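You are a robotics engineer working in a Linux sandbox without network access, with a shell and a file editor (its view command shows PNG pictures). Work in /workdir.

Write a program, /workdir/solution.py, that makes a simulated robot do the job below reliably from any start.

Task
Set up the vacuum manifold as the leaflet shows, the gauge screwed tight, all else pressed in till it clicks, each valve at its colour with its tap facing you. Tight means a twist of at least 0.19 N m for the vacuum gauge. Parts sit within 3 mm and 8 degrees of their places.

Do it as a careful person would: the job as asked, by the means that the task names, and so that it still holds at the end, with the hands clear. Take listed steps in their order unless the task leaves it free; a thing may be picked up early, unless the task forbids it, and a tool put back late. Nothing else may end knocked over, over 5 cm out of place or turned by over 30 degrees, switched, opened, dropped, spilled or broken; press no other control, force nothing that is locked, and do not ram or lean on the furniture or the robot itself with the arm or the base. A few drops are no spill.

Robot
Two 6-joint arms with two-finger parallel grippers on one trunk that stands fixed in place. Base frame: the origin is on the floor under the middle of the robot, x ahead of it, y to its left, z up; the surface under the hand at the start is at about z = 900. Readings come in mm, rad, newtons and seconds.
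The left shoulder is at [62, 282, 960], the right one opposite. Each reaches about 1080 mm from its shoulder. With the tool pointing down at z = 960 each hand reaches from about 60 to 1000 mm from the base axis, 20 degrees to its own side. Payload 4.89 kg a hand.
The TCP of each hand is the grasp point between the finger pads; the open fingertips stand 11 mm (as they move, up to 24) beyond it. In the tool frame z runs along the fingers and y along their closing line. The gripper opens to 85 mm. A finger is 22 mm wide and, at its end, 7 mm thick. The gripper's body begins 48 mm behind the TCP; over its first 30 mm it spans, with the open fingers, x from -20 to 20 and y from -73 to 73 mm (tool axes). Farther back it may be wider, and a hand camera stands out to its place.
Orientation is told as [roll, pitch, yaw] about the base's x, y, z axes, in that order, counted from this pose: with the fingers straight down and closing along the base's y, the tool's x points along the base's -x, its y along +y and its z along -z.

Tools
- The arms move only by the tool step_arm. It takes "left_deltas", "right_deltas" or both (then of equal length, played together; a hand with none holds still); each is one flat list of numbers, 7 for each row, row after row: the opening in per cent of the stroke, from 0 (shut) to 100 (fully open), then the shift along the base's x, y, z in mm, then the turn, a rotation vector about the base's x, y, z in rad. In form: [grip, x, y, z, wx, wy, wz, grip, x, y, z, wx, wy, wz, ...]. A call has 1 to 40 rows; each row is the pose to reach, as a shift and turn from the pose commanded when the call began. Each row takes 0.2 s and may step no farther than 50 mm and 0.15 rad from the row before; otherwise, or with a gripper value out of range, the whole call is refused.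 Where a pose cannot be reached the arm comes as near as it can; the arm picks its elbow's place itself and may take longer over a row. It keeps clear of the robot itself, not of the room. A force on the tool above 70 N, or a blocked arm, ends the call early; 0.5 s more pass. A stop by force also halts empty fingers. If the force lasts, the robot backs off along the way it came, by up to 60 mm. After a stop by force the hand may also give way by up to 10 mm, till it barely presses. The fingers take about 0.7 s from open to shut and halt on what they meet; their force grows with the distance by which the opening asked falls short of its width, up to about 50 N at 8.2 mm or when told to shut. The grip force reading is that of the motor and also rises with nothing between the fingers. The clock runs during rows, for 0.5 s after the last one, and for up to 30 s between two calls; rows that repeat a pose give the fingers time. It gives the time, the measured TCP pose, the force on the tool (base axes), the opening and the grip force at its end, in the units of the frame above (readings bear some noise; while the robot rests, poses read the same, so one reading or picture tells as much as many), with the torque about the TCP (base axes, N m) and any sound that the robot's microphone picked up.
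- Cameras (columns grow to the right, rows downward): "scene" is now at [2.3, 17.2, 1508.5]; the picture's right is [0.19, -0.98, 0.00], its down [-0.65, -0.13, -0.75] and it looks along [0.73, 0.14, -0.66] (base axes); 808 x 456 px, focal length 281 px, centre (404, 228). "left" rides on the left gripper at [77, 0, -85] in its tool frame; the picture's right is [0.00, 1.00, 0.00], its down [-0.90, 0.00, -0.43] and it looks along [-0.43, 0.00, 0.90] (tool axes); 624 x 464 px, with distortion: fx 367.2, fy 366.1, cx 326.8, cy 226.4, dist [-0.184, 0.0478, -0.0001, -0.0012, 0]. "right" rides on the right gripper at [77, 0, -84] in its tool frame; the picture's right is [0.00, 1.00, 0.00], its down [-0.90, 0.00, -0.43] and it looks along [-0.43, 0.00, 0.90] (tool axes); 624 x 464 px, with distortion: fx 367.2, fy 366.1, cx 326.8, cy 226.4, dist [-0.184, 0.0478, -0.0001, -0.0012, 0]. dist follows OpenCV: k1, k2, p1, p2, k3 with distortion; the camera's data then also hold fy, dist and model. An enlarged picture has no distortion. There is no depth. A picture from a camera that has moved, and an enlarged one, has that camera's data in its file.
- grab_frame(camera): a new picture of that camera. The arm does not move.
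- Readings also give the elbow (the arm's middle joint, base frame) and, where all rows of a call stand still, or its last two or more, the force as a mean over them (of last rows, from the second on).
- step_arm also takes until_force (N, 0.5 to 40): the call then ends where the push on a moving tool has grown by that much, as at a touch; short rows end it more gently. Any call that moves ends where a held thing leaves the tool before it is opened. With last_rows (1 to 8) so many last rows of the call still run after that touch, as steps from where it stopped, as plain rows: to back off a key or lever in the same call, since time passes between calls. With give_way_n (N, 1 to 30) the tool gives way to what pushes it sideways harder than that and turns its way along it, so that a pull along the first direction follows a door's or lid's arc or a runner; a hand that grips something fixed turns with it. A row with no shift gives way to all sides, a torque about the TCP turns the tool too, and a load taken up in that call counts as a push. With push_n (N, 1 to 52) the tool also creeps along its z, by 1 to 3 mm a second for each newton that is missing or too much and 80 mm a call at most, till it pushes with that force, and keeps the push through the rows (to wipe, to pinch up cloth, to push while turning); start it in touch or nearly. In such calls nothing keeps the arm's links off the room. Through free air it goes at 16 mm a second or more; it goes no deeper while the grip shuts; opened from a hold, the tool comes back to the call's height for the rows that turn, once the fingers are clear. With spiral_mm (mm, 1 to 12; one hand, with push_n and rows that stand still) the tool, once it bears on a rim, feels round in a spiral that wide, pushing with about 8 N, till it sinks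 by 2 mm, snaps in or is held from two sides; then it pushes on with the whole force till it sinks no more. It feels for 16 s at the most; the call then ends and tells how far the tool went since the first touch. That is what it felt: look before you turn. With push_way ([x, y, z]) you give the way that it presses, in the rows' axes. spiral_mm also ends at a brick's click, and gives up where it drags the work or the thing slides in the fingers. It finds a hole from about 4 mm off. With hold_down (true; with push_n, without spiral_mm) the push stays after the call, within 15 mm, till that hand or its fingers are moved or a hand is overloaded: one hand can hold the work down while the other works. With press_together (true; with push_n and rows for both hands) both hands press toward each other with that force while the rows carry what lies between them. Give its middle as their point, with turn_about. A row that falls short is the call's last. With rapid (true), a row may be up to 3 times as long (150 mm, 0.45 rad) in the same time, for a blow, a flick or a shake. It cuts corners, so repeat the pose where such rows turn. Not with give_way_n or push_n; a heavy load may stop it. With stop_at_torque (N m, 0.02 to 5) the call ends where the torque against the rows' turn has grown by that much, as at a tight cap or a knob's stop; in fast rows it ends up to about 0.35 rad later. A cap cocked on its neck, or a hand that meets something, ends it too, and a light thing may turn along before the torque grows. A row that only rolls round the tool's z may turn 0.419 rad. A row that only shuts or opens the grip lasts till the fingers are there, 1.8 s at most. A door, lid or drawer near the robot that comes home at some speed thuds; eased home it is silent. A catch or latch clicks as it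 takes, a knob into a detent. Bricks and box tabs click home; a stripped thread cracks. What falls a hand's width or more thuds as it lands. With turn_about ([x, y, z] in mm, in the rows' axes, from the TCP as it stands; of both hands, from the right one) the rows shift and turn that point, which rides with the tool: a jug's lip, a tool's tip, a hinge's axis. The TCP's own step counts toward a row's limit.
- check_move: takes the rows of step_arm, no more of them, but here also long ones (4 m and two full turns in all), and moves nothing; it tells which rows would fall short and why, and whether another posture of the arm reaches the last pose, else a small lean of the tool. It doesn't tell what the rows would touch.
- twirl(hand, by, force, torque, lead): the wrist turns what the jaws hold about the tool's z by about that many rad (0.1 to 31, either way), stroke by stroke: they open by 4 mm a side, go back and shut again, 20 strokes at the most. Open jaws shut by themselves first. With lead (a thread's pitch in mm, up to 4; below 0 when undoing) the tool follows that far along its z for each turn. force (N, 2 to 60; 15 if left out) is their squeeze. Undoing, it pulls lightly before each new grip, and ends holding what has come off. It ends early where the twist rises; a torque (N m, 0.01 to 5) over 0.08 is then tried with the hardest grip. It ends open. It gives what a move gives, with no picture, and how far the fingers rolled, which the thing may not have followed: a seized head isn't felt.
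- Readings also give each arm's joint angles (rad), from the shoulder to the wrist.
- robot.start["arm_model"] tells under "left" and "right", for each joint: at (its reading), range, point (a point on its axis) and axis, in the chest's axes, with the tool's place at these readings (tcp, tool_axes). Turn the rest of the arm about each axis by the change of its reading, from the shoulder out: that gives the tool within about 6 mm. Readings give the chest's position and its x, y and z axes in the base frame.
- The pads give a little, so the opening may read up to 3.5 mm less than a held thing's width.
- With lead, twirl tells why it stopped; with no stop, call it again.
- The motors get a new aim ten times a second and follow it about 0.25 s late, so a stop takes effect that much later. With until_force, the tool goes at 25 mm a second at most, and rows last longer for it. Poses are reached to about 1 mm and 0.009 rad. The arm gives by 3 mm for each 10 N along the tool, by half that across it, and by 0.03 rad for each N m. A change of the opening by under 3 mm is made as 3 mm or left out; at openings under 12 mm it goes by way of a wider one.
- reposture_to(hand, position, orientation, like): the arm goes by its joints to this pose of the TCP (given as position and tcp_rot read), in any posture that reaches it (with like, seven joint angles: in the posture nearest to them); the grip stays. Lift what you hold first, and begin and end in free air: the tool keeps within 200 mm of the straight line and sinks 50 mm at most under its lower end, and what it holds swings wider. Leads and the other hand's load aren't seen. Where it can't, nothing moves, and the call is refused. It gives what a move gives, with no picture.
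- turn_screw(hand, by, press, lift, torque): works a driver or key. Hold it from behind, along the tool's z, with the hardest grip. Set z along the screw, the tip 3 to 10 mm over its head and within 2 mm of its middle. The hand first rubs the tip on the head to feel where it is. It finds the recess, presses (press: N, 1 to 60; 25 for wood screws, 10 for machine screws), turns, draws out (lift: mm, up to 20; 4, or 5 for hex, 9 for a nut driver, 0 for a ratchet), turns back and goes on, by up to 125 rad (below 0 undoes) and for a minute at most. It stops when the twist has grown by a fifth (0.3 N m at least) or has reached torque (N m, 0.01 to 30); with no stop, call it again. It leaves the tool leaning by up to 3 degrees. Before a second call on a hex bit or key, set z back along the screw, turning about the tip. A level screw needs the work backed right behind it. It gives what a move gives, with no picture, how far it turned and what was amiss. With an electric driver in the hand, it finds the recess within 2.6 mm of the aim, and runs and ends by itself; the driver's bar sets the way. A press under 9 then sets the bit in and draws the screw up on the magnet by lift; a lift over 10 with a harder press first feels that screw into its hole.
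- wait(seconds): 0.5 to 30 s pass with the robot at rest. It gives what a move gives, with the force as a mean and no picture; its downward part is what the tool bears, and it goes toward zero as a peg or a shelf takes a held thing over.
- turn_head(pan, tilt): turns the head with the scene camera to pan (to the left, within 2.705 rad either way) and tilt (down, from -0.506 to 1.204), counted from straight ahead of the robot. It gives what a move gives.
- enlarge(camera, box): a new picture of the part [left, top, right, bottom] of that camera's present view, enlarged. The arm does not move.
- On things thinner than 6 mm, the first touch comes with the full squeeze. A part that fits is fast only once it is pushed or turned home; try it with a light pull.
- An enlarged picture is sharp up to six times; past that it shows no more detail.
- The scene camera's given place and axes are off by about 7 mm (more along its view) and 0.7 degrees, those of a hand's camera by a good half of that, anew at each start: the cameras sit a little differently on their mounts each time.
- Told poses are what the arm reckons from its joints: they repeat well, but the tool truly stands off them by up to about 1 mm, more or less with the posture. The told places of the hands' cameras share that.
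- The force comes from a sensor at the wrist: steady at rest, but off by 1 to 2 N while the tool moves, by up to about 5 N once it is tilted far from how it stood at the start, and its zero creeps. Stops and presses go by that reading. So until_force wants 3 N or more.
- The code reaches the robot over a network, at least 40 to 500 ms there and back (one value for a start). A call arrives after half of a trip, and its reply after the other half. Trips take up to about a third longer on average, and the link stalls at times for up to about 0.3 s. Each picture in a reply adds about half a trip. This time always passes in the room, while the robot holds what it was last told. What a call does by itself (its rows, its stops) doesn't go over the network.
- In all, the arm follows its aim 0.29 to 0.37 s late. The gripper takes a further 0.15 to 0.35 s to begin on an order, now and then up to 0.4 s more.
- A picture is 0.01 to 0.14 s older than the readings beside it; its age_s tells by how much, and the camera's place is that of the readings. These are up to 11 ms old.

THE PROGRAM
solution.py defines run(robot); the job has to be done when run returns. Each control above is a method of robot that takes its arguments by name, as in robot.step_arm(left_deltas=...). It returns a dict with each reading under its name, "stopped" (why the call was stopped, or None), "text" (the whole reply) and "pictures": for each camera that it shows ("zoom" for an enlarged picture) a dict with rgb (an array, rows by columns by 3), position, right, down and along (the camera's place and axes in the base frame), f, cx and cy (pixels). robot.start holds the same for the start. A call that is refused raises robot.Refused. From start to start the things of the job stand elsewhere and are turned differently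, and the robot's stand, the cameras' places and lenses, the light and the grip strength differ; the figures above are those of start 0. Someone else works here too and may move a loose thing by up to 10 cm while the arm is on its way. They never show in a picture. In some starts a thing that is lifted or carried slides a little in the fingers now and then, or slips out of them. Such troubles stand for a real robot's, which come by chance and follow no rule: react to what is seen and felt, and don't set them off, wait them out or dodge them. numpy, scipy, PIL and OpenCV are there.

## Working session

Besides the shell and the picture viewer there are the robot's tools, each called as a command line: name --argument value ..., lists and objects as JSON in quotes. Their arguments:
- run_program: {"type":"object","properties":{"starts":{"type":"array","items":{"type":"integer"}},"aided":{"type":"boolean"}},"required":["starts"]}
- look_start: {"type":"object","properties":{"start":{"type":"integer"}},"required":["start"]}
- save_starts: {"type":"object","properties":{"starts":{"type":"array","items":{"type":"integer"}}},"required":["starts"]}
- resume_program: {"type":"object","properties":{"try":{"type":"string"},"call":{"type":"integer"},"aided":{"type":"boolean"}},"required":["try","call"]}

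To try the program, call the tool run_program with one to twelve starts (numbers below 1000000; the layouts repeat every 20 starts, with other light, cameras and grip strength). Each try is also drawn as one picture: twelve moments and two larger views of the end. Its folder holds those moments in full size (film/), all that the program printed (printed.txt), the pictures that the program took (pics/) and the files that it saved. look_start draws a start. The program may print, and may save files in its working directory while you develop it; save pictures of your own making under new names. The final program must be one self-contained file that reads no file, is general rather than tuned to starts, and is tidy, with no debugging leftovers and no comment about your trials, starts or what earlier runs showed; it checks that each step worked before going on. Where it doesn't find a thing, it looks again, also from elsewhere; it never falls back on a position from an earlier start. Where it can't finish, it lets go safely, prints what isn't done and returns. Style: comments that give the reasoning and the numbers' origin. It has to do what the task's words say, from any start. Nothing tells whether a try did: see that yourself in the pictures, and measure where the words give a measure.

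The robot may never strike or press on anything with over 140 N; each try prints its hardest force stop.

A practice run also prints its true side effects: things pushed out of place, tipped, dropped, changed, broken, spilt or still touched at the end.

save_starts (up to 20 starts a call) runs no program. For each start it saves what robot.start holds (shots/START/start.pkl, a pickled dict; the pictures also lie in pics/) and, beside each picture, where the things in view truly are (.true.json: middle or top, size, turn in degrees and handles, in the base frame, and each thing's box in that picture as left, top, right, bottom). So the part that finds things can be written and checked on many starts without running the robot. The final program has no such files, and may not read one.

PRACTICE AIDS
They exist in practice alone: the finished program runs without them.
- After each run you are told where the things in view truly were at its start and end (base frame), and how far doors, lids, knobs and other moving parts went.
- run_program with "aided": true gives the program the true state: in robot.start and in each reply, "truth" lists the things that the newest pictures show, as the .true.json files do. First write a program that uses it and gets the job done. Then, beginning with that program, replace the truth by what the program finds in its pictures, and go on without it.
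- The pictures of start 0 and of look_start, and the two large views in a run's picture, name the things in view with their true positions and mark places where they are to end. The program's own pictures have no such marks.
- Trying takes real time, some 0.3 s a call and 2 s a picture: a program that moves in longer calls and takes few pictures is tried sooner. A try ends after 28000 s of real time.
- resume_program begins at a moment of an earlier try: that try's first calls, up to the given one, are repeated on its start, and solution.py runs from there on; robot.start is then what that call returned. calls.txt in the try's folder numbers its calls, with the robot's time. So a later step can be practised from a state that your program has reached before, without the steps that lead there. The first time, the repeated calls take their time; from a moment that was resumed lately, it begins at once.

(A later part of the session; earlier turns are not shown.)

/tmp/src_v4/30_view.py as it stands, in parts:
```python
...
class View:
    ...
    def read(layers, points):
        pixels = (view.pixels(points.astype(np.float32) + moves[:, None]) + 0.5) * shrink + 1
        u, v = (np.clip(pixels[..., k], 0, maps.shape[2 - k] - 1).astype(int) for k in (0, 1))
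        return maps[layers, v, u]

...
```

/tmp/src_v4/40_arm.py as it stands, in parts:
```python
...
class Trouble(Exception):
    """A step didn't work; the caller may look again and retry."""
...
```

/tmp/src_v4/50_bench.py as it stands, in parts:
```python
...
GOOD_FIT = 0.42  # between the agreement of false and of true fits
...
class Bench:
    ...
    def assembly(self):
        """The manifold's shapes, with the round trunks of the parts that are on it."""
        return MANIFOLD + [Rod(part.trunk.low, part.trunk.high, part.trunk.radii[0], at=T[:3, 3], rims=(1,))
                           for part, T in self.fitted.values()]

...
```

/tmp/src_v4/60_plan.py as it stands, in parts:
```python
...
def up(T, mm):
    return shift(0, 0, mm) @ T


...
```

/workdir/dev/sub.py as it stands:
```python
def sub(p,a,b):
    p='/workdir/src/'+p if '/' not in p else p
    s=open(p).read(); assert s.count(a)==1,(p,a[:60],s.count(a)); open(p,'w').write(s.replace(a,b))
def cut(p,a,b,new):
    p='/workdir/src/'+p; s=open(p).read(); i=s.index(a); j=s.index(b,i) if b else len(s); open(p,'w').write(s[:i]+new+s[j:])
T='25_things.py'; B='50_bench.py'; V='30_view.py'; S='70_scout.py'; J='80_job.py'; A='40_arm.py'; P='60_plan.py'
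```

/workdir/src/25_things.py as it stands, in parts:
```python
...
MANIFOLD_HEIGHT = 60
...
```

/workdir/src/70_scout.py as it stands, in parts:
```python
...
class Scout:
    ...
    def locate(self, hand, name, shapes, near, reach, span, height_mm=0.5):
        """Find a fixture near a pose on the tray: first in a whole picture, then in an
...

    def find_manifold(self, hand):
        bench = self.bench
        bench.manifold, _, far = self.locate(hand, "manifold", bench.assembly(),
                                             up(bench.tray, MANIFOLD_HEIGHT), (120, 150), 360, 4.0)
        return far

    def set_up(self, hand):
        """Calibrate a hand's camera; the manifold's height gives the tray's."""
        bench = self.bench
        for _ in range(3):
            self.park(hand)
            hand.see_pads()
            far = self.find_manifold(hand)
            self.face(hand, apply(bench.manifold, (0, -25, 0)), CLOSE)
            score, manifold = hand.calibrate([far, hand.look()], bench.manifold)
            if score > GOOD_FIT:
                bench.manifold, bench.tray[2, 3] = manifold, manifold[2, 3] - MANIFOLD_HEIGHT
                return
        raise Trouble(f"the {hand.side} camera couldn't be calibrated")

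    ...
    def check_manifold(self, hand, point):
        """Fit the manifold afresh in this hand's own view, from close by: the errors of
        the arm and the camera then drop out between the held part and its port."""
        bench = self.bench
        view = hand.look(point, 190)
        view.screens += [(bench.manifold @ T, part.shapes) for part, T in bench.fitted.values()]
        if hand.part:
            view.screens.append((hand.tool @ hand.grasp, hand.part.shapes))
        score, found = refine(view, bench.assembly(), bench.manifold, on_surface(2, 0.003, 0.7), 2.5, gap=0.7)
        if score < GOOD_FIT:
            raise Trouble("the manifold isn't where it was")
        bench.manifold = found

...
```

```bash
cd /workdir && cat src/00_doc.py src/60_plan.py src/50_bench.py
```

```text
"""Set up the vacuum manifold in the leaflet's order: gauge, stoppers, valves, columns.

Seeing.  The cameras give no depth, so each thing is a small model of rods and blocks whose
edges are fitted to enlarged pictures.  The hand cameras are first calibrated on their own
finger pads and on the manifold.

Fetching.  A standing part is taken round its top.  A lying one is pinched at its tip by the
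right hand and passed to the left, which then has it round its top as well.

Fastening.  Over its seat, the held part and the manifold are seen by the same camera, so that
most errors drop out.  The tip is felt into its hole.  Push fits are pressed till they click;
the gauge is turned till the wrist reads the twist.  A last look checks height and turn.

Mishaps.  A check that fails raises Trouble.  The step then begins again with a fresh look at
the whole bench, which also finds what has been moved or dropped.
"""
# ---------------------------------------------------------------------------
# Planning: clear ways, places to look from, and grasps.
# ---------------------------------------------------------------------------
HOVER = 55  # how far back the hand stops for a last look


def up(T, mm):
    return shift(0, 0, mm) @ T


def back(T, mm):
    """A tool pose drawn back along its fingers."""
    return T @ shift(0, 0, -mm)


def arm_room(hand, T, obstacles):
    """Room round the forearm and the wrist, which are at most 58 mm in radius."""
    joints = hand.chain.solve(T)
    if joints is None:
        return np.inf
    points = hand.chain.forward(joints)[1]
    spine = np.concatenate([between(a, b, 30) for a, b in zip(points[2:5], points[3:])] + [points[2:]])
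    return clearance(obstacles + [hand.other_arm], spine).min() - 58


def arm_clears(hand, T, obstacles):
    """Whether the arm has room at a pose, and as it draws back from there."""
    return all(arm_room(hand, back(T, mm), obstacles) > 12 for mm in (0, HOVER))


def within_reach(hand, T):
    """T, drawn toward the arm's foot as far as the arm needs."""
    inward = -hand.chain.outward(T[:3, 3])
    return next((shift(mm * inward) @ T for mm in range(0, 300, 20)
                 if hand.chain.reaches(shift(mm * inward) @ T)), T)


def travel(hand, goal, bench):
    """Go to a pose by a way that is clear of all that is known, and high enough to
    pass over loose things that aren't: the tallest stands 73 mm above the tray."""
    obstacles = bench.obstacles()
    points = hull(fingers(max(hand.width, hand.opening)) + WRIST, 12)
    if hand.part:
        points = np.r_[points, apply(hand.grasp, hand.part.hull)]
    ways = [[goal]] if norm(goal[:3, 3] - hand.aim[:3, 3]) < 60 else []
    for height in bench.floor + vec(85, 130, 175, 220, 300):
        ways.append([within_reach(hand, up(T, max(0, height - apply(T, points)[:, 2].min())))
                     for T in (hand.aim, goal)] + [goal])
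    for stops in ways:
        poses = hand.path(stops, 25) + [goal]
        room = [min(clearance(obstacles, apply(T, points)).min(), arm_room(hand, T, obstacles))
                for T in [hand.aim] + poses]
        if min(room) > min(12, room[0] - 1, max(room[-1] - 1, 2)) and hand.can_follow(poses):
            if len(stops) > 1 and stops[-2][2, 3] > goal[2, 3] + 5:
                hand.move(*stops[:-1])
                return hand.approach(goal)
            return hand.move(*stops)
    raise Trouble(f"there is no clear way for the {hand.side} arm")


def vantage(hand, bench, point, distance, yaw=0.0, lean=0.0):
    """A tool pose whose camera looks at a point from this distance.  At yaw 0 it looks
    from the robot's side.  The tool leans, or turns, further where the arm needs it."""
    obstacles = bench.obstacles()
    points = hull(fingers(hand.opening) + WRIST, 12)
    outward = hand.chain.outward(point)
    for extra, spin in itertools.product((0, 0.2, 0.4, 0.6), (0, -0.5, 0.5)):
        R = rot(extra * np.cross(outward, Z)) @ rot((yaw + spin) * Z) @ rot(-lean * Y) @ DOWN
        T = pose(R, point - R @ apply(hand.mount, (0, 0, distance)))
        if (hand.chain.reaches(T) and arm_room(hand, T, obstacles) > 15
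                and clearance(obstacles, apply(T, points)).min() > 15):
            return T
    raise Trouble(f"the {hand.side} hand has no place to look from")


# A planned grasp: its cost, the tool's pose, the part's width there, and the opening
# to come with: 3.5 mm to spare on each side, and not under 12 mm, as smaller openings
# go by way of a wider one.
class Grasp(collections.namedtuple("Grasp", "cost tool width")):
    @property
    def opening(self):
        return max(self.width + 7, 12.5)


LEANS = np.radians((0, -15, 15, -30, 30))


def grasps(place, holds):
    """All the ways to take a part by these holds.  Leaning the tool, and taking the
    part near a pad's edge, each add to the cost."""
    axis = place[:3, 2]
    for hold in holds:
        point, reach = apply(place, hold.point), fingertips(hold.width)
        if hold.line is not None:
            lines = [place[:3, :3] @ hold.line]
        elif abs(axis[2]) > 0.8:
            lines = [place[:3, :3] @ line for line in FLATS[:6]]
        else:
            lines = [rot(lean * axis) @ unit(np.cross(axis, Z)) for lean in LEANS]
        for line, lean, side in itertools.product(lines, LEANS, (1, -1)):
            z = rot(lean * line) @ unit(line[2] * line - Z)
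            R = axes_from(z, side * np.cross(line, z))
            if angle(z, -Z) < 0.7:
                for offset, depth in itertools.product(hold.offsets, hold.depths):
                    cost = hold.cost + 2 * angle(z, -Z) + 0.08 * abs(offset) + 0.3 * (hold.depths[0] - depth)
                    yield Grasp(cost, pose(R, point - R @ (offset, 0, reach - depth)), hold.width)


@functools.lru_cache(None)
def finger_points(width, opening):
    """Points on the hand at an opening, with the fingers as long as at this width."""
    boxes = fingers(opening)
    points = np.r_[hull(boxes[:2], 3), hull(boxes[2:4], 4), hull(boxes[4:] + WRIST, 9)]
    return points + (fingertips(width) - fingertips(opening)) * Z


def best_grasp(hand, bench, part, place, candidates):
    """The cheapest grasp that the arm reaches and that leaves room round the fingers."""
    ground, others = bench.ground(), bench.obstacles(without=(part, place), ground=False)
    body = apply(place, hull(part.shapes, 1.5))

    def weighed(grasp):
        """A small cost on turning keeps the choice from flipping between looks.  Where a grasp
        went wrong, its like costs much more, and any other by the same hand a little more."""
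        T, cost = grasp.tool, grasp.cost + 0.1 * angle(grasp.tool[:3, 0], hand.aim[:3, 0])
        for failed in bench.failed_near(hand, T[:3, 3]):
            cost += 2.0 if abs(T[:3, 1] @ failed[:3, 1]) > 0.98 else 0.5
        return grasp._replace(cost=cost)

    best = None
    for grasp in sorted(map(weighed, candidates), key=lambda grasp: grasp.cost):
        if best and grasp.cost >= best.cost:
            break
        T, points = grasp.tool, finger_points(grasp.width, grasp.opening)
        if clearance(ground, apply(T, points)).min() < 0.7:
            continue
        room = clearance(others, apply(T, points)).min()
        if room < 0.3:
            continue
        # A stretched arm can't come in straight from the whole height.
        cost = grasp.cost + 1.2 * max(0, 3.5 - room) + 3 * (not hand.chain.reaches(back(T, HOVER)))
        if best and cost >= best.cost:
            continue
        # Nothing of the part but the place of the hold may meet the shutting fingers.
        if clearance([(T, fingers(grasp.width + 2.4) + fingers(grasp.opening))], body).min() < 0.3:
            continue
        way = np.concatenate([apply(back(T, mm), points) for mm in (8, 18, 35)])
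        if (clearance(others, way).min() > min(room, 2) - 0.3 and hand.chain.reaches(T)
                and hand.chain.reaches(back(T, 18)) and arm_clears(hand, T, others + ground)):
            best = grasp._replace(cost=cost)
    return best


# ---------------------------------------------------------------------------
# What is known of the bench, and finding it in pictures.
# ---------------------------------------------------------------------------
GOOD_FIT = 0.42  # between the agreement of false and of true fits
CLOSE = 190  # mm from the camera, at which the fingers still clear all that stands on the tray


def level(x, y, z, yaw=0.0):
    return pose(rot(yaw * Z), (x, y, z))


def on_surface(shift_mm, turn_rad, height_mm=0.5):
    """Slack of a thing that stands level."""
    return vec(shift_mm, shift_mm, height_mm, 0.002, 0.002, turn_rad)


def find_level(view, shapes, near, reach, yaws, tolerance, height_mm=0.5):
    """Search for a thing that stands level, within `reach` (x, y) of a pose."""
    ranked = search(view, shapes, [near @ turn(yaw * Z) for yaw in yaws],
                    grid((*reach, 0), tolerance), tolerance, gap=3 * tolerance)
    return best_of(refine(view, shapes, guess, on_surface(tolerance * 2, 0.05, height_mm),
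                          2 * tolerance, gap=tolerance) for _, guess in ranked[:3])


class Bench:
    def __init__(self):
        self.tray = self.manifold = self.holder = self.rack = self.leaflet = None
        self.fitted = {}  # name: (part, pose in the manifold's frame)
        self.loose = []  # (part, pose) as last seen
        self.phantoms = []  # (part, pose) of finds that a closer look didn't bear out
        self.failures = []  # (hand, tool pose) where taking or laying down a part went wrong

    @property
    def floor(self):
        return self.tray[2, 3]

    def places(self, part):
        return [T for p, T in self.loose if p is part]

    def others(self, part, place):
        """The loose parts but this one; those of one kind are told apart by their places."""
        return [(p, T) for p, T in self.loose
                if p is not part or KIT[part] > 1 and norm(p.middle(T) - p.middle(place)) > 12]

    def note(self, part, place):
        self.loose = self.others(part, place) + [(part, place)]

    def forget(self, part, place):
        self.loose = self.others(part, place)

    @contextlib.contextmanager
    def trying(self, hand, tool):
        try:
            yield
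        except Trouble:
            self.failures.append((hand, tool))
            raise

    def failed_near(self, hand, point):
        return [T for culprit, T in self.failures if culprit is hand and norm((T[:3, 3] - point)[:2]) < 40]

    def off_tray(self, point):
        """How far a point lies outside the tray's edge; below 0 inside."""
        return (np.abs(apply(inv(self.tray), point))[:2] - (150, 420)).max()

    def believes(self, view, part, place, score):
        """Whether a fit is good enough.  Where one proved false before, it has to be sure, or
        come from close by.  A clear column shows a fifth fainter on the white bench than on
        the tray, but there it has no labels or rims to be taken for."""
        middle = part.middle(place)
        doubted = norm(view.camera[:3, 3] - middle) > CLOSE + 30 and any(
            p is part and norm(p.middle(T) - middle) < 8 and T[:3, 2] @ place[:3, 2] > 0.9
            for p, T in self.phantoms)
        faint = part is COLUMN and self.off_tray(middle) > 30
        return score > (part.sure if doubted else part.least) * (0.8 if faint else 1)

    def in_rack(self, part, place):
        if part not in RACKED_AT or self.rack is None or place[2, 2] < 0.65:
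            return False
        x, y, z = apply(inv(self.rack) @ place, -TIP * Z)
        return RACK[0].distance(vec(x, y, 17)) < 0 and z < RACK[0].high[2] - 4

    def racked(self):
        return [(part, T) for part, T in self.loose if self.in_rack(part, T)]

    def on_manifold(self, place):
        return place[2, 2] > 0.9 and place[2, 3] > self.manifold[2, 3] - 4

    def assembly(self):
        """The manifold's shapes, with the round trunks of the parts that are on it."""
        return MANIFOLD + [Rod(part.trunk.low, part.trunk.high, part.trunk.radii[0], at=T[:3, 3], rims=(1,))
                           for part, T in self.fitted.values()]

    def fixtures(self):
        """(pose, solids) of what is large enough to hide a part or to carry it."""
        found = [(self.manifold, MANIFOLD_BULK), (self.holder, solids(HOLDER)), (self.rack, RACK)]
        return [(T, shapes) for T, shapes in found if T is not None]

    def screens(self):
        return (self.fixtures() + self.board()
                + [(self.manifold @ T, part.shapes) for part, T in self.fitted.values()])

    def ground(self):
        return [(self.tray, [Block((-150, -420, -99), (150, 420, 0)),
                             Block((-2000, -2000, -99), (2000, 2000, -TRAY_FLOOR))])]

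    def board(self):
        """The leaflet with the wedge under it."""
        if self.leaflet is None:
            return []
        return [(self.leaflet @ turn(math.pi / 6 * Y), [Block((0, 0, 0), (120, 420, 302))])]

    def obstacles(self, without=None, ground=True):
        """(pose, solids) of all that the arms must keep off."""
        fixed = [Block((sx * 145, -420, -9), (sx * 150, 420, 8)) for sx in (-1, 1)]
        fixed += [Block((-150, sy * 415, -9), (150, sy * 420, 8)) for sy in (-1, 1)]
        fixed += [Block((222, -2000, -99), (900, 2000, 700))]  # the shelf and all under it
        found = [(self.tray, fixed)] + self.screens() + self.ground() * ground
        if self.manifold is not None:
            found.append((self.manifold, [Block((-8, -160, -20), (8, 108, 0))]))
        return found + [(T, p.shapes) for p, T in (self.others(*without) if without else self.loose)]

    def levels(self, part, R, point_at):
        """Heights at which a part, turned like this, may have its lowest point: on a surface,
        upright in one of the holder's holes or, being a long column, across the parts on the
        manifold.  `point_at` tells where the part would be for each height."""
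        outside = self.off_tray(point_at(self.floor))
        found = [self.floor] * bool(outside < 20) + [self.floor - TRAY_FLOOR] * bool(outside > -5)
        for T, (body, *_) in self.fixtures():
            rises = [0]
            if T is self.holder and R[2, 2] > 0.9:
                rises += [-TIP]
            if T is self.manifold and part is COLUMN:
                rises += [12, 21, 30, 39]  # from the ports' tops to the valves'
            for height in apply(T, body.high)[2] + np.array(rises):
                if body.distance(vec(*apply(inv(T), point_at(height))[:2], body.high[2])) < 8:
                    found.append(height)
        return found

    def within_bounds(self, point):
        """Whether a point is on the open bench, short of the shelf."""
        x, y, _ = apply(inv(self.tray), point)
        return -400 < x < 215 and abs(y) < 650

    def plausible(self, view, part, place):
        """Whether a part would show fairly whole there, and not be inside a fixture, have
        its tip in the bench, or lean steeply with nothing to lean on.  A column has no
        colour to go by, so half of one would fit any straight edge."""
        body = apply(place, part.hull[part.hull[:, 2] >= 0])
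        room = clearance(self.fixtures(), body).min()
        propped = part is GAUGE or part in VALVES.values() and place[2, 0] < -0.6  # on its case or tap
        steep = 0.55 < abs(place[2, 2]) < 0.97 and not (propped and -0.65 < place[2, 2] < 0.75)
        return (room > -4 and (room < 5 or not steep)
                and apply(place, -TIP * Z)[2] > self.floor - TRAY_FLOOR - 1
                and view.shows(apply(inv(view.camera), body)).mean() > (0.85 if part is COLUMN else 0.55))

    def resting(self, view, part, pixel):
        """The poses in which a part may rest with its mark at a pixel."""
        poses = []
        for R in part.rests:
            mark = R @ part.mark
            poses += [pose(R, view.at_height(pixel, height + mark[2] - part.foot(pose(R))) - mark)
                      for height in self.levels(part, R, lambda z: view.at_height(pixel, z + 12))]
        return poses

    def guesses(self, view, part, pixel):
        """Rough poses, best first, of a part that was sighted at a pixel."""
        # The patch's middle may be nearly half the part's width from its mark.
        ranked = search(view, part.shapes, self.resting(view, part, pixel),
                        grid((0.45 * part.width, 0.45 * part.width, 0), part.grain), part.grain)
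        return (T for score, T in ranked if score > 0.15 and self.plausible(view, part, T))

    def settle(self, view, part, guess):
        """Fit a part to a view, knowing that it rests on something."""
        heights = self.levels(part, guess, lambda z: part.middle(guess))
        height = min(heights, key=lambda z: abs(z - part.foot(guess)))
        doubt = 4 if height > self.manifold[2, 3] - 4 else 0.3
        score, place = refine(view, part.shapes, guess, vec(4, 4, 4, 0.2, 0.2, 0.2), 2.1 * part.grain,
                              belief=lambda T: [(part.foot(T) - height) / doubt])
        return score * self.plausible(view, part, place), place

    def sightings(self, view, part):
        """Pixels at which a telling colour of a loose part shows on the bench.  The
        manifold's holes and dots don't count, nor do the parts on it or in the rack."""
        taken = list(apply(self.manifold, [BOSS] + PORTS + [p + (-21, 0, -12) for p in PORTS]))
        for other, T in self.racked() + [(p, self.manifold @ T) for p, T in self.fitted.values()]:
            taken += list(apply(T, between(0 * Z, other.length * Z, 10)))
        if part in RACKED_AT:  # their colours are also found on the other parts
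            taken += [apply(T, other.mark) for other, T in self.loose if other is not part]
        for colour, sizes in part.signs.items():
            for pixel in view.blobs(colour, self.floor, *sizes):
                heights = self.levels(part, DOWN, lambda z: view.at_height(pixel, z + 12))
                tops = [view.at_height(pixel, z + 12) for z in heights]
                if (self.within_bounds(tops[0]) and view.shows(apply(inv(view.camera), tops)).any()
                        and all(norm(view.at_height(pixel, p[2]) - p) > 11 for p in taken)):
                    yield pixel

    def known(self, view, part, pixel):
        """Poses of the known parts that account for a sighting."""
        marks = [(apply(T, part.mark), T) for T in self.places(part)]
        return [T for mark, T in marks if norm(view.at_height(pixel, mark[2]) - mark) < 11 + part.width / 5]

    def spot(self, view, part, pixel):
        """(agreement, pose) of the part at a sighting."""
        guesses = itertools.islice(self.guesses(view, part, pixel), 6)
        return best_of(self.settle(view, part, T) for T in guesses)


def find_racked(view, part, rack):
    """(agreement, pose) of each part of this kind that may stand in the rack."""
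    cells = [rack @ shift(cell + (0, 0, RACKED_AT[part])) for cell in grid((40, 60, 0), 20)]
    found = []
    for _, guess in search(view, part.shapes, cells, grid((10, 10, 0), 1.0), 1.0)[:12]:
        # A few edges that peep out beside a finger would match anything.
        top = apply(inv(view.camera) @ guess, part.trunk.ends[1].edges(None, 3)[0])
        if view.shows(top).mean() > 0.5 and all(norm(guess[:3, 3] - T[:3, 3]) > 20 for _, T in found):
            found.append(fit_standing(view, part, guess))
    return found


def find_wedged(view, hole):
    """(agreement, pose) of a column that has fallen back into a hole and stuck there askew:
    the more it leans, the less deep it gets."""
    poses = [hole @ turn(yaw * Z) @ turn(lean * Y) @ shift(0, 0, 28 * lean - 25)
             for yaw in YAWS for lean in np.arange(0.25, 0.8, 0.1)]
    return best_of(refine(view, COLUMN.shapes, guess, vec(2, 2, 2, 0.1, 0.1, 0.1), 3)
                   for _, guess in search(view, COLUMN.shapes, poses, grid((3, 3, 3), 1.5), 1.2)[:3])


def fit_standing(view, part, guess):
    """Fit a part that stands in a hole.  One that was knocked may lean by up to 8 degrees;
    then only its top fits, so that stays while leans are tried.  They have to be plainly better."""
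    slack, top = vec(3, 3, 0.6, 0.015, 0.015, 0.05), shift(part.length * Z)
    score, place = refine(view, part.shapes, guess, slack, 3)
    if 0.6 * part.least < score < part.sure:
        erect = pose(axes_from(Z, place[:3, 0]), (place @ top)[:3, 3])
        better = best_of(refine(view, part.shapes, erect @ turn(lean * line) @ inv(top), slack, 2)
                         for lean in (0.07, 0.14) for line in FLATS)
        if better[0] > score + 0.05:
            return better
    return score, place


def clearance(obstacles, points):
    """Each point's distance from the nearest obstacle."""
    nearest = np.full(points.shape[:-1], np.inf)
    flat = points.reshape(-1, 3)
    centre = flat.mean(0)
    radius = norm(flat - centre).max()
    for T, shapes in obstacles:
        back = inv(T)
        near = [s for s in solids(shapes) if s.distance(apply(back, centre)) < radius + 70]
        local = apply(back, points) if near else None
        for shape in near:
            nearest = np.minimum(nearest, shape.distance(local))
    return nearest
```

```bash
cd /workdir && cp -r src /tmp/src_v5 && cat > /tmp/e12.py <<'EOF'
exec(open('/workdir/dev/sub.py').read())
sub(S, '''    def find_manifold(self, hand):
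        bench = self.bench
        bench.manifold, _, far = self.locate(hand, "manifold", bench.assembly(),
                                             up(bench.tray, MANIFOLD_HEIGHT), (120, 150), 360, 4.0)
        return far
''', '''    def find_manifold(self, hand, height_mm=0.5):
        bench = self.bench
        bench.manifold, _, far = self.locate(hand, "manifold", bench.assembly(),
                                             up(bench.tray, MANIFOLD_HEIGHT), (120, 150), 360, height_mm)
        return far
''')
sub(S, '''            far = self.find_manifold(hand)
''', '''            far = self.find_manifold(hand, height_mm=4.0)
''')
sub(S, '''        if score < GOOD_FIT:
            raise Trouble("the manifold isn't where it was")
''', '''        if score < 0.28:  # with columns in the way a true fit falls to 0.33; a false one stays under 0.25
            raise Trouble("the manifold isn't where it was")
''')
EOF
python3 /tmp/e12.py; cat dev/x17.py; cat dev/wrap.py
```

```text
# whole job; my own fingers open once while lifting or carrying the gauge and each column
ATTEMPTS=4
ARM=[None]; _c2=Link.call
def c2(self,name,**k):
    if ARM[0] and name=='step_arm':
        part,where,frac,side=ARM[0]
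        for h in (JOB[0].left,JOB[0].right):
            r=k.get(h.side+'_deltas')
            if r and h.part is part and side in (None,h.side) and (r[-4]>50 and norm(vec(*r[-6:-4]))<1 if where=='lift' else norm(vec(*r[-6:-4]))>90):
                n=len(r)//7; i0=max(int(n*frac)-2,0) if where=='carry' else 3
                for i in range(i0,n): r[7*i]=min(100,100*(h.width+14)/STROKE)
                del r[7*(i0+4):]
                ARM[0]=None; _c2(self,name,**k); rep=_c2(self,'wait',seconds=1.0); rep['stopped']='INJECTED'; say('INJECT',part.name,where,h.side,h.tool[:3,3]); return rep
    return _c2(self,name,**k)
Link.call=c2
def main(robot):
    j=Job(robot); rng=np.random.default_rng(int(robot.start['pictures']['left']['rgb'].sum())%1000)
    persist('look',j.get_ready)
    for name,part,seat in steps():
        ARM[0]=None
        if part in RACKED_AT: ARM[0]=part,rng.choice(['lift','carry','carry','carry']),rng.uniform(.1,.95),None if part in RACKED_AT else [None,'right','right','left'][rng.integers(4)]
        try: persist(name,j.do_step,name,part,seat)
        except Trouble as t:
            say('!! Not done',name)
            j.clear_hands()
    j.clear_hands()
# ---- development wrapper (not part of the solution) ----
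import pickle,time,traceback,sys
np.set_printoptions(precision=2,suppress=True,linewidth=200)
LOG=dict(views=[],fits=[]); N=[0]; DEPTH=[0]; JOB=[None]
def say(*a): print(f"{N[0]:3d} {JOB[0].link.readings['time_s']:6.1f}"+' '*DEPTH[0],*a,flush=True)
_call=Link.call
def call(self,name,**k):
    r=_call(self,name,**k); N[0]+=1
    if r.get('stopped') or 'heard' in r['text']:
        h='left' if 'left_deltas' in k or k.get('hand')=='left' else 'right'
        say('  .',name,h,(r.get('stopped') or '').replace('the force on the tool changed by as much as was asked','touch')[:75].replace('; the commanded pose is',''),[l for l in r['text'].split('\n') if 'heard' in l],r[h+'_position'],r[h+'_wrist_force'])
    return r
Link.call=call
_look=Hand.look
def look(self,at=None,span=None):
    v=_look(self,at,span); v.n=N[0]; LOG['views'].append(dict(n=v.n,side=self.side,tool=v.tool,camera=v.camera,white=v.white,width=self.width,truth=self.link.readings.get('truth'))); return v
Hand.look=look
def nameof(shapes):
    for k,p in [(p.name,p.shapes) for p in [*VALVES.values(),STOPPER,COLUMN,GAUGE]]+[('manifold',MANIFOLD),('tray',TRAY),('holder',HOLDER),('rack',RACK),('leaflet',LEAFLET)]:
        if p is shapes or p[0] is shapes[0] and len(p)<len(shapes): return k
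_refine=refine
def refine(view,shapes,guess,*a,**k):
    s,T=_refine(view,shapes,guess,*a,**k)
    who=sys._getframe(1).f_code.co_name
    LOG['fits'].append(dict(n=getattr(view,'n',0),name=nameof(shapes),score=s,T=T,guess=guess,who=who,camera=view.camera,screens=[(P,[dict(t=type(x).__name__,**x.__dict__) if isinstance(x,Block) else None for x in sh]) for P,sh in view.screens]))
    if who not in ('settle','find_racked') and not (who=='<genexpr>' and s<0.42 or who=='<genexpr>' and nameof(shapes) in ('tray','rack','holder','leaflet','manifold',None) or who=='fit_standing' and s<.3):
        say('  fit',who,nameof(shapes),f'{s:.2f}',T[:3,3],'d',T[:3,3]-guess[:3,3],np.degrees(rotvec(T[:3,:3]@guess[:3,:3].T)).round(1))
    return s,T
def traced(cls,name,show=None):
    f=getattr(cls,name)
    def g(self,*a,**k):
        say(name,*[getattr(x,'side',getattr(x,'name',x if isinstance(x,(str,int)) else '')) for x in a]); DEPTH[0]+=1
        try: r=f(self,*a,**k)
        except Trouble as e:
            if not getattr(e,'said',0): say('!!',e); e.said=1
            raise
        finally: DEPTH[0]-=1
        if show: show(self,r,*a)
        return r
    setattr(cls,name,g)
def desc(p,T): return f"{p.name[:3]}{np.round(p.middle(T)).astype(int)}t{math.degrees(angle(T[:3,2],Z)):.0f}"
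for n_ in 'roll_out set_up find_rack find_holder seek take take_top finish sits_wrong lay_down hand_over fetch line_up find_manifold enter press_home screw_tight take_racked recover fit_part'.split():
    if hasattr(Job,n_): traced(Job,n_)
traced(Job,'find_leaflet',lambda s,r:say('  leaflet',None if s.bench.leaflet is None else (s.bench.leaflet[:3,3],round(math.degrees(heading(s.bench.leaflet[:3,0])),1))))
_spot=Bench.spot
def spot(self,view,part,pixel):
    s,T=_spot(self,view,part,pixel); s>0.3 and say('  spot',f'{s:.2f}',desc(part,T)); return s,T
Bench.spot=spot
_cal=Hand.calibrate
def cal(self,views,m):
    r=_cal(self,views,m); d=inv(MOUNT)@self.mount; say('  cal',f'{r[0]:.2f}',d[:3,3],np.degrees(rotvec(d[:3,:3])),r[1][:3,3]); return r
Hand.calibrate=cal
_bg=best_grasp
def best_grasp(hand,bench,part,place,c):
    t=time.process_time(); g=_bg(hand,bench,part,place,c)
    say('  grasp',hand.side,None if not g else f"c{g.cost:.2f} w{g.width} lean{math.degrees(angle(g.tool[:3,2],-Z)):.0f} yaw{math.degrees(heading(-g.tool[:3,0])):.0f} {g.tool[:3,3]}",f'{time.process_time()-t:.1f}s'); return g
_gr=Hand.grip
def gr(self,o):
    _gr(self,o); o==0 and say('  shut',self.side,self.width,self.read('gripper_force'),self.read('wrist_force'))
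Hand.grip=gr
_cl=Scout.check_load
def cl(self,hand):
    _cl(self,hand); say('  load',f'w{hand.width}',hand.grasp[:3,3],'axis',hand.grasp[:3,2],'tap',hand.grasp[:3,0])
Scout.check_load=cl
_fp=Job.do_step
def fp(self,name,part,seat,attempt):
    dump(self,f's{N[0]}.pkl'); say('STEP',name,attempt,[desc(*e) for e in self.bench.loose]); _fp(self,name,part,seat,attempt)
Job.do_step=fp
_en=Job.enter
def en(self,hand,home,*a):
    say('  home',home[:3,3]); r=_en(self,hand,home,*a); say('  entered',hand.tool[:3,3]-home[:3,3],hand.read('wrist_force')); self._home=home; return r
Job.enter=en
_ph=Job.press_home
def ph(self,hand,home):
    P=[]; pl=hand.play
    def play(*a,**k):
        r=pl(*a,**k); P.append(f"{hand.tool[2,3]-home[2,3]:.1f}:{hand.read('wrist_force')[2]:.0f}"+'*'*('heard' in r['text'])+'!'*bool(r['stopped'])); return r
    hand.play=play
    try: return _ph(self,hand,home)
    finally: del hand.play; say('  press',hand.part and hand.part.name,*P)
Job.press_home=ph
traced(Job,'nip_up',lambda s,r,h:say('  twist',round(r,2),h.tool[:3,3]))
PARTS={p.name:p for p in [*VALVES.values(),STOPPER,COLUMN,GAUGE]}
def dump(job,name='state.pkl'):
    b=job.bench
    pickle.dump(dict(start={k:(v if k!='pictures' else {c:dict(p,rgb=np.ones(p['rgb'].shape,np.uint8)*200 if 0 else p['rgb'][::1] if c!='scene' else None) for c,p in v.items()}) for k,v in job.link.start.items() if k!='truth'},n=N[0],bench={k:getattr(b,k) for k in 'tray manifold holder rack leaflet'.split()},loose=[(p.name,T) for p,T in b.loose],fitted={k:(p.name,T) for k,(p,T) in b.fitted.items()},
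        hands={h.side:dict(mount=h.mount,white=h.white,aim=h.aim,opening=h.opening,part=h.part and h.part.name,grasp=h.grasp) for h in (job.left,job.right)}),open(name,'wb'))
def restore(robot,path):
    d=pickle.load(open(path,'rb')); now=robot.start
    class R_:
        start=d['start']
        def __getattr__(s,k): return getattr(robot,k)
    job=Job(R_()); job.link.readings.update(now); JOB[0]=job; N[0]=d['n']; job.bench.__dict__.update(d['bench'])
    job.bench.loose=[(PARTS[n],T) for n,T in d['loose']]; job.bench.fitted={k:(PARTS[n],T) for k,(n,T) in d['fitted'].items()}
    for h in (job.left,job.right): h.__dict__.update(d['hands'][h.side]); h.part=PARTS.get(h.part)
    return job
_init=Scout.__init__
def init(self,robot): _init(self,robot); JOB[0]=self
Scout.__init__=init
_run=run
def main(robot): _run(robot)
def run(robot):
    out=sys.stdout; sys.stdout=open('log.txt','w')
    try: main(robot)
    except Exception: traceback.print_exc(file=sys.stdout)
    pickle.dump(LOG,open('dbg.pkl','wb')); sys.stdout.close(); sys.stdout=out
    L=open('log.txt').read().split('\n'); print('\n'.join([l[:120] for l in L if '!!' in l or 'Error' in l or 'Not done' in l][-7:])); print('cpu',round(time.process_time()))
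_mv=Hand.move
def mv(self,*stops,**k):
    try: return _mv(self,*stops,**k)
    except Trouble as e:
        if 'short' in str(e): say('  SHORT goal',stops[-1][:3,3],stops[-1][:3,2],'at',self.tool[:3,3],'joints',self.read('joint angles'),'model',self.chain.solve(stops[-1]),self.link.readings['text'][:300].replace('\n',' | '))
        raise
Hand.move=mv
_cf=Hand.can_follow
def cf(self,poses):
    r=_cf(self,poses)
    if not r: say('  CANT',self.side,self.aim[:3,3],poses[-1][:3,3],poses[-1][:3,2],self.link.readings['text'][:200])
    return r
Hand.can_follow=cf
```

```bash
cd /workdir && grep -v "fit \|spot" runs/042_start6/log.txt | cut -c1-190 | tail -90
```

```text
695 1344.1       grasp right c0.00 w18.4 lean0 yaw45 [ 672.44 -240.09  979.8 ] 0.0s
699 1352.3       shut right 18.9 49.1 [ 0.6  0.6 -0.4]
701 1356.1   INJECT column lift right [ 672.9 -240.1 1039.4]
701 1356.1   !! the right arm was stopped: INJECTED
With the column on valve 4: the right arm was stopped: INJECTED.
701 1356.1 STEP the column on valve 4 1 ['col[ 712 -187  948]t88']
701 1356.1 recover column 
702 1357.7    shut right 0.0 38.6 [ 0.6  0.5 -0.6]
702 1357.7  find_manifold left
714 1375.0  find_rack
718 1378.8  find_holder
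724 1387.5 fit_part column 
724 1387.5  fetch column 
724 1387.5   seek column
724 1387.5   take_top column  
724 1387.5      grasp right c0.03 w18.4 lean0 yaw15 [ 672.96 -240.77  979.61] 0.0s
724 1387.5    take right column  
724 1387.5       grasp right c0.03 w18.4 lean0 yaw15 [ 672.96 -240.77  979.61] 0.0s
729 1395.2       grasp right c0.00 w18.4 lean0 yaw15 [ 672.   -240.58  979.86] 0.0s
733 1403.2       shut right 18.2 48.6 [ 0.5  0.5 -0.5]
734 1405.6  line_up right 
738 1411.4     load w18.2 [-0.27  0.21 62.6 ] axis [ 0.   -0.01 -1.  ] tap [-0.97 -0.26  0.  ]
739 1411.4    home [ 660.49   75.09 1059.11]
739 1411.4  enter right  
741 1416.8     . step_arm right stopped in row 11 (right hand): touch; the commanded pose now lies on the r ['heard: snap'] [660.6, 75.3, 1059.2] [1.6, 0.4, -2.4]
741 1416.8   press_home right 
745 1422.1     press column 0.1:4 0.1:10 0.1:18 0.1:-3
745 1422.1    entered [0.01 0.31 0.09] [ 1.6  0.4 -3.3]
747 1425.7 sits_wrong right column 
749 1425.7 STEP the column on valve 5 0 ['col[ 712 -187  948]t88']
749 1425.7 fit_part column 
749 1425.7  fetch column 
749 1425.7   seek column
749 1425.7     grasp right c0.11 w18.4 lean0 yaw-50 [ 718.93 -195.38  966.94] 0.0s
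749 1425.7   take right column  
749 1425.7      grasp right c0.11 w18.4 lean0 yaw-50 [ 718.93 -195.38  966.94] 0.0s
752 1429.8      grasp right c0.00 w18.4 lean0 yaw-51 [ 718.78 -195.6   966.74] 0.0s
756 1440.6      shut right 18.9 48.7 [ 0.5  0.4 -0.7]
758 1444.4   INJECT column lift right [ 718.7 -195.5 1027.4]
758 1444.4   !! the right arm was stopped: INJECTED
With the column on valve 5: the right arm was stopped: INJECTED.
758 1444.4 STEP the column on valve 5 1 []
758 1444.4 recover column 
759 1446.2    shut right 0.0 39.7 [ 1.   0.  -0.7]
759 1446.2  find_manifold left
771 1463.5  find_rack
775 1467.1  find_holder
822 1547.1 fit_part column 
822 1547.1  fetch column 
822 1547.1   seek column
822 1547.1     grasp right c2.31 w18.4 lean0 yaw-86 [569.14  65.33 938.63] 0.3s
822 1547.1     grasp left c0.37 w18.4 lean0 yaw-86 [566.14 104.98 938.47] 0.1s
822 1547.1     grasp right c0.37 w18.4 lean0 yaw-86 [566.14 104.98 938.47] 0.1s
822 1547.1   take left column  
822 1547.1      grasp left c0.37 w18.4 lean0 yaw-86 [566.14 104.98 938.47] 0.1s
826 1562.4      grasp left c0.01 w18.4 lean0 yaw-92 [580.46  94.06 944.66] 0.1s
830 1574.8      shut left 0.0 36.2 [0.6 0.1 0.3]
832 1578.3    !! the fingers didn't shut on the column as they should
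With the column on valve 5: the fingers didn't shut on the column as they should.
832 1578.3 STEP the column on valve 5 2 ['col[580  88 929]t117']
832 1578.3 recover column 
832 1578.3  find_manifold left
842 1592.3  find_rack
846 1595.9  find_holder
852 1605.3 fit_part column 
852 1605.3  fetch column 
852 1605.3   seek column
852 1605.3     grasp right c1.30 w18.4 lean33 yaw-93 [575.29  87.1  949.77] 0.0s
852 1605.3     grasp left c1.12 w18.4 lean13 yaw-85 [576.1   93.71 944.14] 0.1s
852 1605.3     grasp right c0.15 w18.4 lean0 yaw88 [580.46  94.06 944.66] 0.1s
852 1605.3   take right column  
852 1605.3      grasp right c0.15 w18.4 lean0 yaw88 [580.46  94.06 944.66] 0.1s
854 1609.6    !! there is no clear way for the right arm
With the column on valve 5: there is no clear way for the right arm.
854 1609.6 STEP the column on valve 5 3 ['col[580  88 929]t117']
854 1609.6 recover column 
854 1609.6  find_manifold left
864 1623.7  find_rack
868 1627.3  find_holder
874 1636.5 fit_part column 
874 1636.5  fetch column 
874 1636.5   seek column
874 1636.5     grasp right c1.80 w18.4 lean33 yaw-93 [575.29  87.1  949.77] 0.0s
874 1636.5     grasp left c1.12 w18.4 lean13 yaw-85 [576.1   93.71 944.14] 0.1s
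874 1636.5     grasp right c1.12 w18.4 lean13 yaw-85 [576.1   93.71 944.14] 0.1s
874 1636.5   take left column  
874 1636.5      grasp left c1.12 w18.4 lean13 yaw-85 [576.1   93.71 944.14] 0.1s
878 1643.4    !! the column isn't where it was
With the column on valve 5: the column isn't where it was.
878 1643.4 !! Not done the column on valve 5
```

```bash
cd /workdir && cat dev/ov.py | head -40; awk '$1>=759 && $1<=826' runs/042_start6/log.txt | cut -c1-170 | head -80
```

```text
# python3 dev/ov.py RUN n1 n2 ... [raw]: pictures of a run with the fits drawn in -> v/a.png
exec(open('/workdir/dev/lib.py').read())
SH={p.name:p.shapes for p in [*VALVES.values(),STOPPER,COLUMN,GAUGE]}; SH.update(manifold=MANIFOLD,tray=TRAY,holder=HOLDER,rack=RACK,leaflet=LEAFLET)
def load(run):
    d=glob.glob(f'/workdir/runs/{run}*')[0]; return d,pickle.load(open(d+'/dbg.pkl','rb'))
def view_of(d,D,n):
    k=[e['n'] for e in D['views']].index(n); e=D['views'][k]; v=View(loadpic(sorted(glob.glob(f'{d}/pics/*_zoom.png'),key=lambda s:int(s.split('/')[-1].split('_')[0]))[k-len(D['views'])]),e['camera'],e['white']); v.tool=e['tool']; v.screens=[(e['tool'],fingers(e['width']))]; v.e=e; return v
def sheet(ims,cols=3,w=560):
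    ims=[cv2.resize(i,(w,int(w*.735)),interpolation=cv2.INTER_AREA) for i in ims]; cols=min(cols,len(ims))
    while len(ims)%cols: ims.append(ims[0]*0)
    cv2.imwrite('/workdir/v/a.png',np.vstack([np.hstack(ims[i:i+cols]) for i in range(0,len(ims),cols)]))
if __name__=='__main__' and len(sys.argv)>1:
    ims=[]; raw='raw' in sys.argv
    for a in sys.argv[1:]:
        if a=='raw': continue
        if not a.isdigit() or len(a)==3 and a[0]=='0': d,D=load(a); continue
        n=int(a); v=view_of(d,D,n); best={}
        for f in D['fits']:
            if f['n']==n and f['name'] and f['score']>best.get(f['name'],{'score':0})['score']: best[f['name']]=f
        ims.append(label(draw(v,[] if raw else [(SH[k],inv(f['camera'])@f['T']) for k,f in best.items()],gap=1.0 if v.f>600 else 3),f"{n} "+' '.join(f"{k[:3]}{f['score']:.2f}" for k,f in best.items())))
    sheet(ims,3 if len(ims)!=4 else 2,560 if len(ims)>4 else 640)
PARTS={p.name:p for p in [*VALVES.values(),STOPPER,COLUMN,GAUGE]}
def bench_of(path):
    d=pickle.load(open(path,'rb')); b=Bench(); b.__dict__.update(d['bench']); b.loose=[(PARTS[n],T) for n,T in d['loose']]; b.fitted={k:(PARTS[n],T) for k,(n,T) in d['fitted'].items()}; return b
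def desc(p,T): return f"{p.name[:3]}{np.round(p.middle(T)).astype(int)}t{math.degrees(angle(T[:3,2],Z)):.0f}h{math.degrees(heading(T[:3,2])):.0f}"
759 1446.2    shut right 0.0 39.7 [ 1.   0.  -0.7]
759 1446.2  find_manifold left
765 1453.8     fit locate manifold 0.54 [661.03  94.62 962.22] d [ 0.   -0.3   0.04] [ 0.2 -0.  -0. ]
770 1463.5    fit check_manifold manifold 0.55 [661.13  94.92 964.45] d [0.1  0.31 2.23] [-0.2 -0.1  0.3]
771 1463.5  find_rack
775 1467.1     fit locate rack 0.91 [ 707.89 -241.23  904.53] d [-0.04 -0.22 -0.04] [-0.1  0.3 -0. ]
775 1467.1  find_holder
781 1476.0     fit locate holder 0.93 [707.7  359.49 903.22] d [-0.06 -0.23 -0.2 ] [0.1 0.3 0. ]
788 1483.3    spot 0.36 col[ 691 -204  948]t90
792 1497.6    spot 0.37 col[ 691 -204  948]t90
802 1509.8    spot 0.31 col[584  43 914]t89
802 1509.8    spot 0.31 col[584  43 914]t89
805 1509.8    spot 0.31 col[584  41 914]t89
805 1509.8    spot 0.31 col[584  42 918]t80
820 1547.1    spot 0.38 col[569  41 915]t89
820 1547.1    spot 0.36 col[570  42 914]t90
820 1547.1    spot 0.35 col[568  59 917]t95
820 1547.1    spot 0.37 col[569  43 915]t91
822 1547.1    spot 0.36 col[570  42 914]t90
822 1547.1    spot 0.35 col[569  78 915]t91
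822 1547.1    spot 0.42 col[568  77 916]t84
822 1547.1    spot 0.37 col[570  41 915]t89
822 1547.1    spot 0.41 col[568  77 917]t84
822 1547.1 fit_part column 
822 1547.1  fetch column 
822 1547.1   seek column
822 1547.1     grasp right c2.31 w18.4 lean0 yaw-86 [569.14  65.33 938.63] 0.3s
822 1547.1     grasp left c0.37 w18.4 lean0 yaw-86 [566.14 104.98 938.47] 0.1s
822 1547.1     grasp right c0.37 w18.4 lean0 yaw-86 [566.14 104.98 938.47] 0.1s
822 1547.1   take left column  
822 1547.1      grasp left c0.37 w18.4 lean0 yaw-86 [566.14 104.98 938.47] 0.1s
826 1562.4      spot 0.40 col[580  88 929]t117
826 1562.4      grasp left c0.01 w18.4 lean0 yaw-92 [580.46  94.06 944.66] 0.1s
```

```bash
cd /workdir && python3 dev/ov.py 042_start6 775 788 822 826 && ls runs/042_start6 | head -30
```

```text
calls.txt
dbg.pkl
film
film.png
log.txt
pics
printed.txt
s170.pkl
s229.pkl
s290.pkl
s349.pkl
s407.pkl
s465.pkl
s48.pkl
s524.pkl
s535.pkl
s584.pkl
s595.pkl
s61.pkl
s692.pkl
s701.pkl
s749.pkl
s758.pkl
s832.pkl
s854.pkl
solution.py
```

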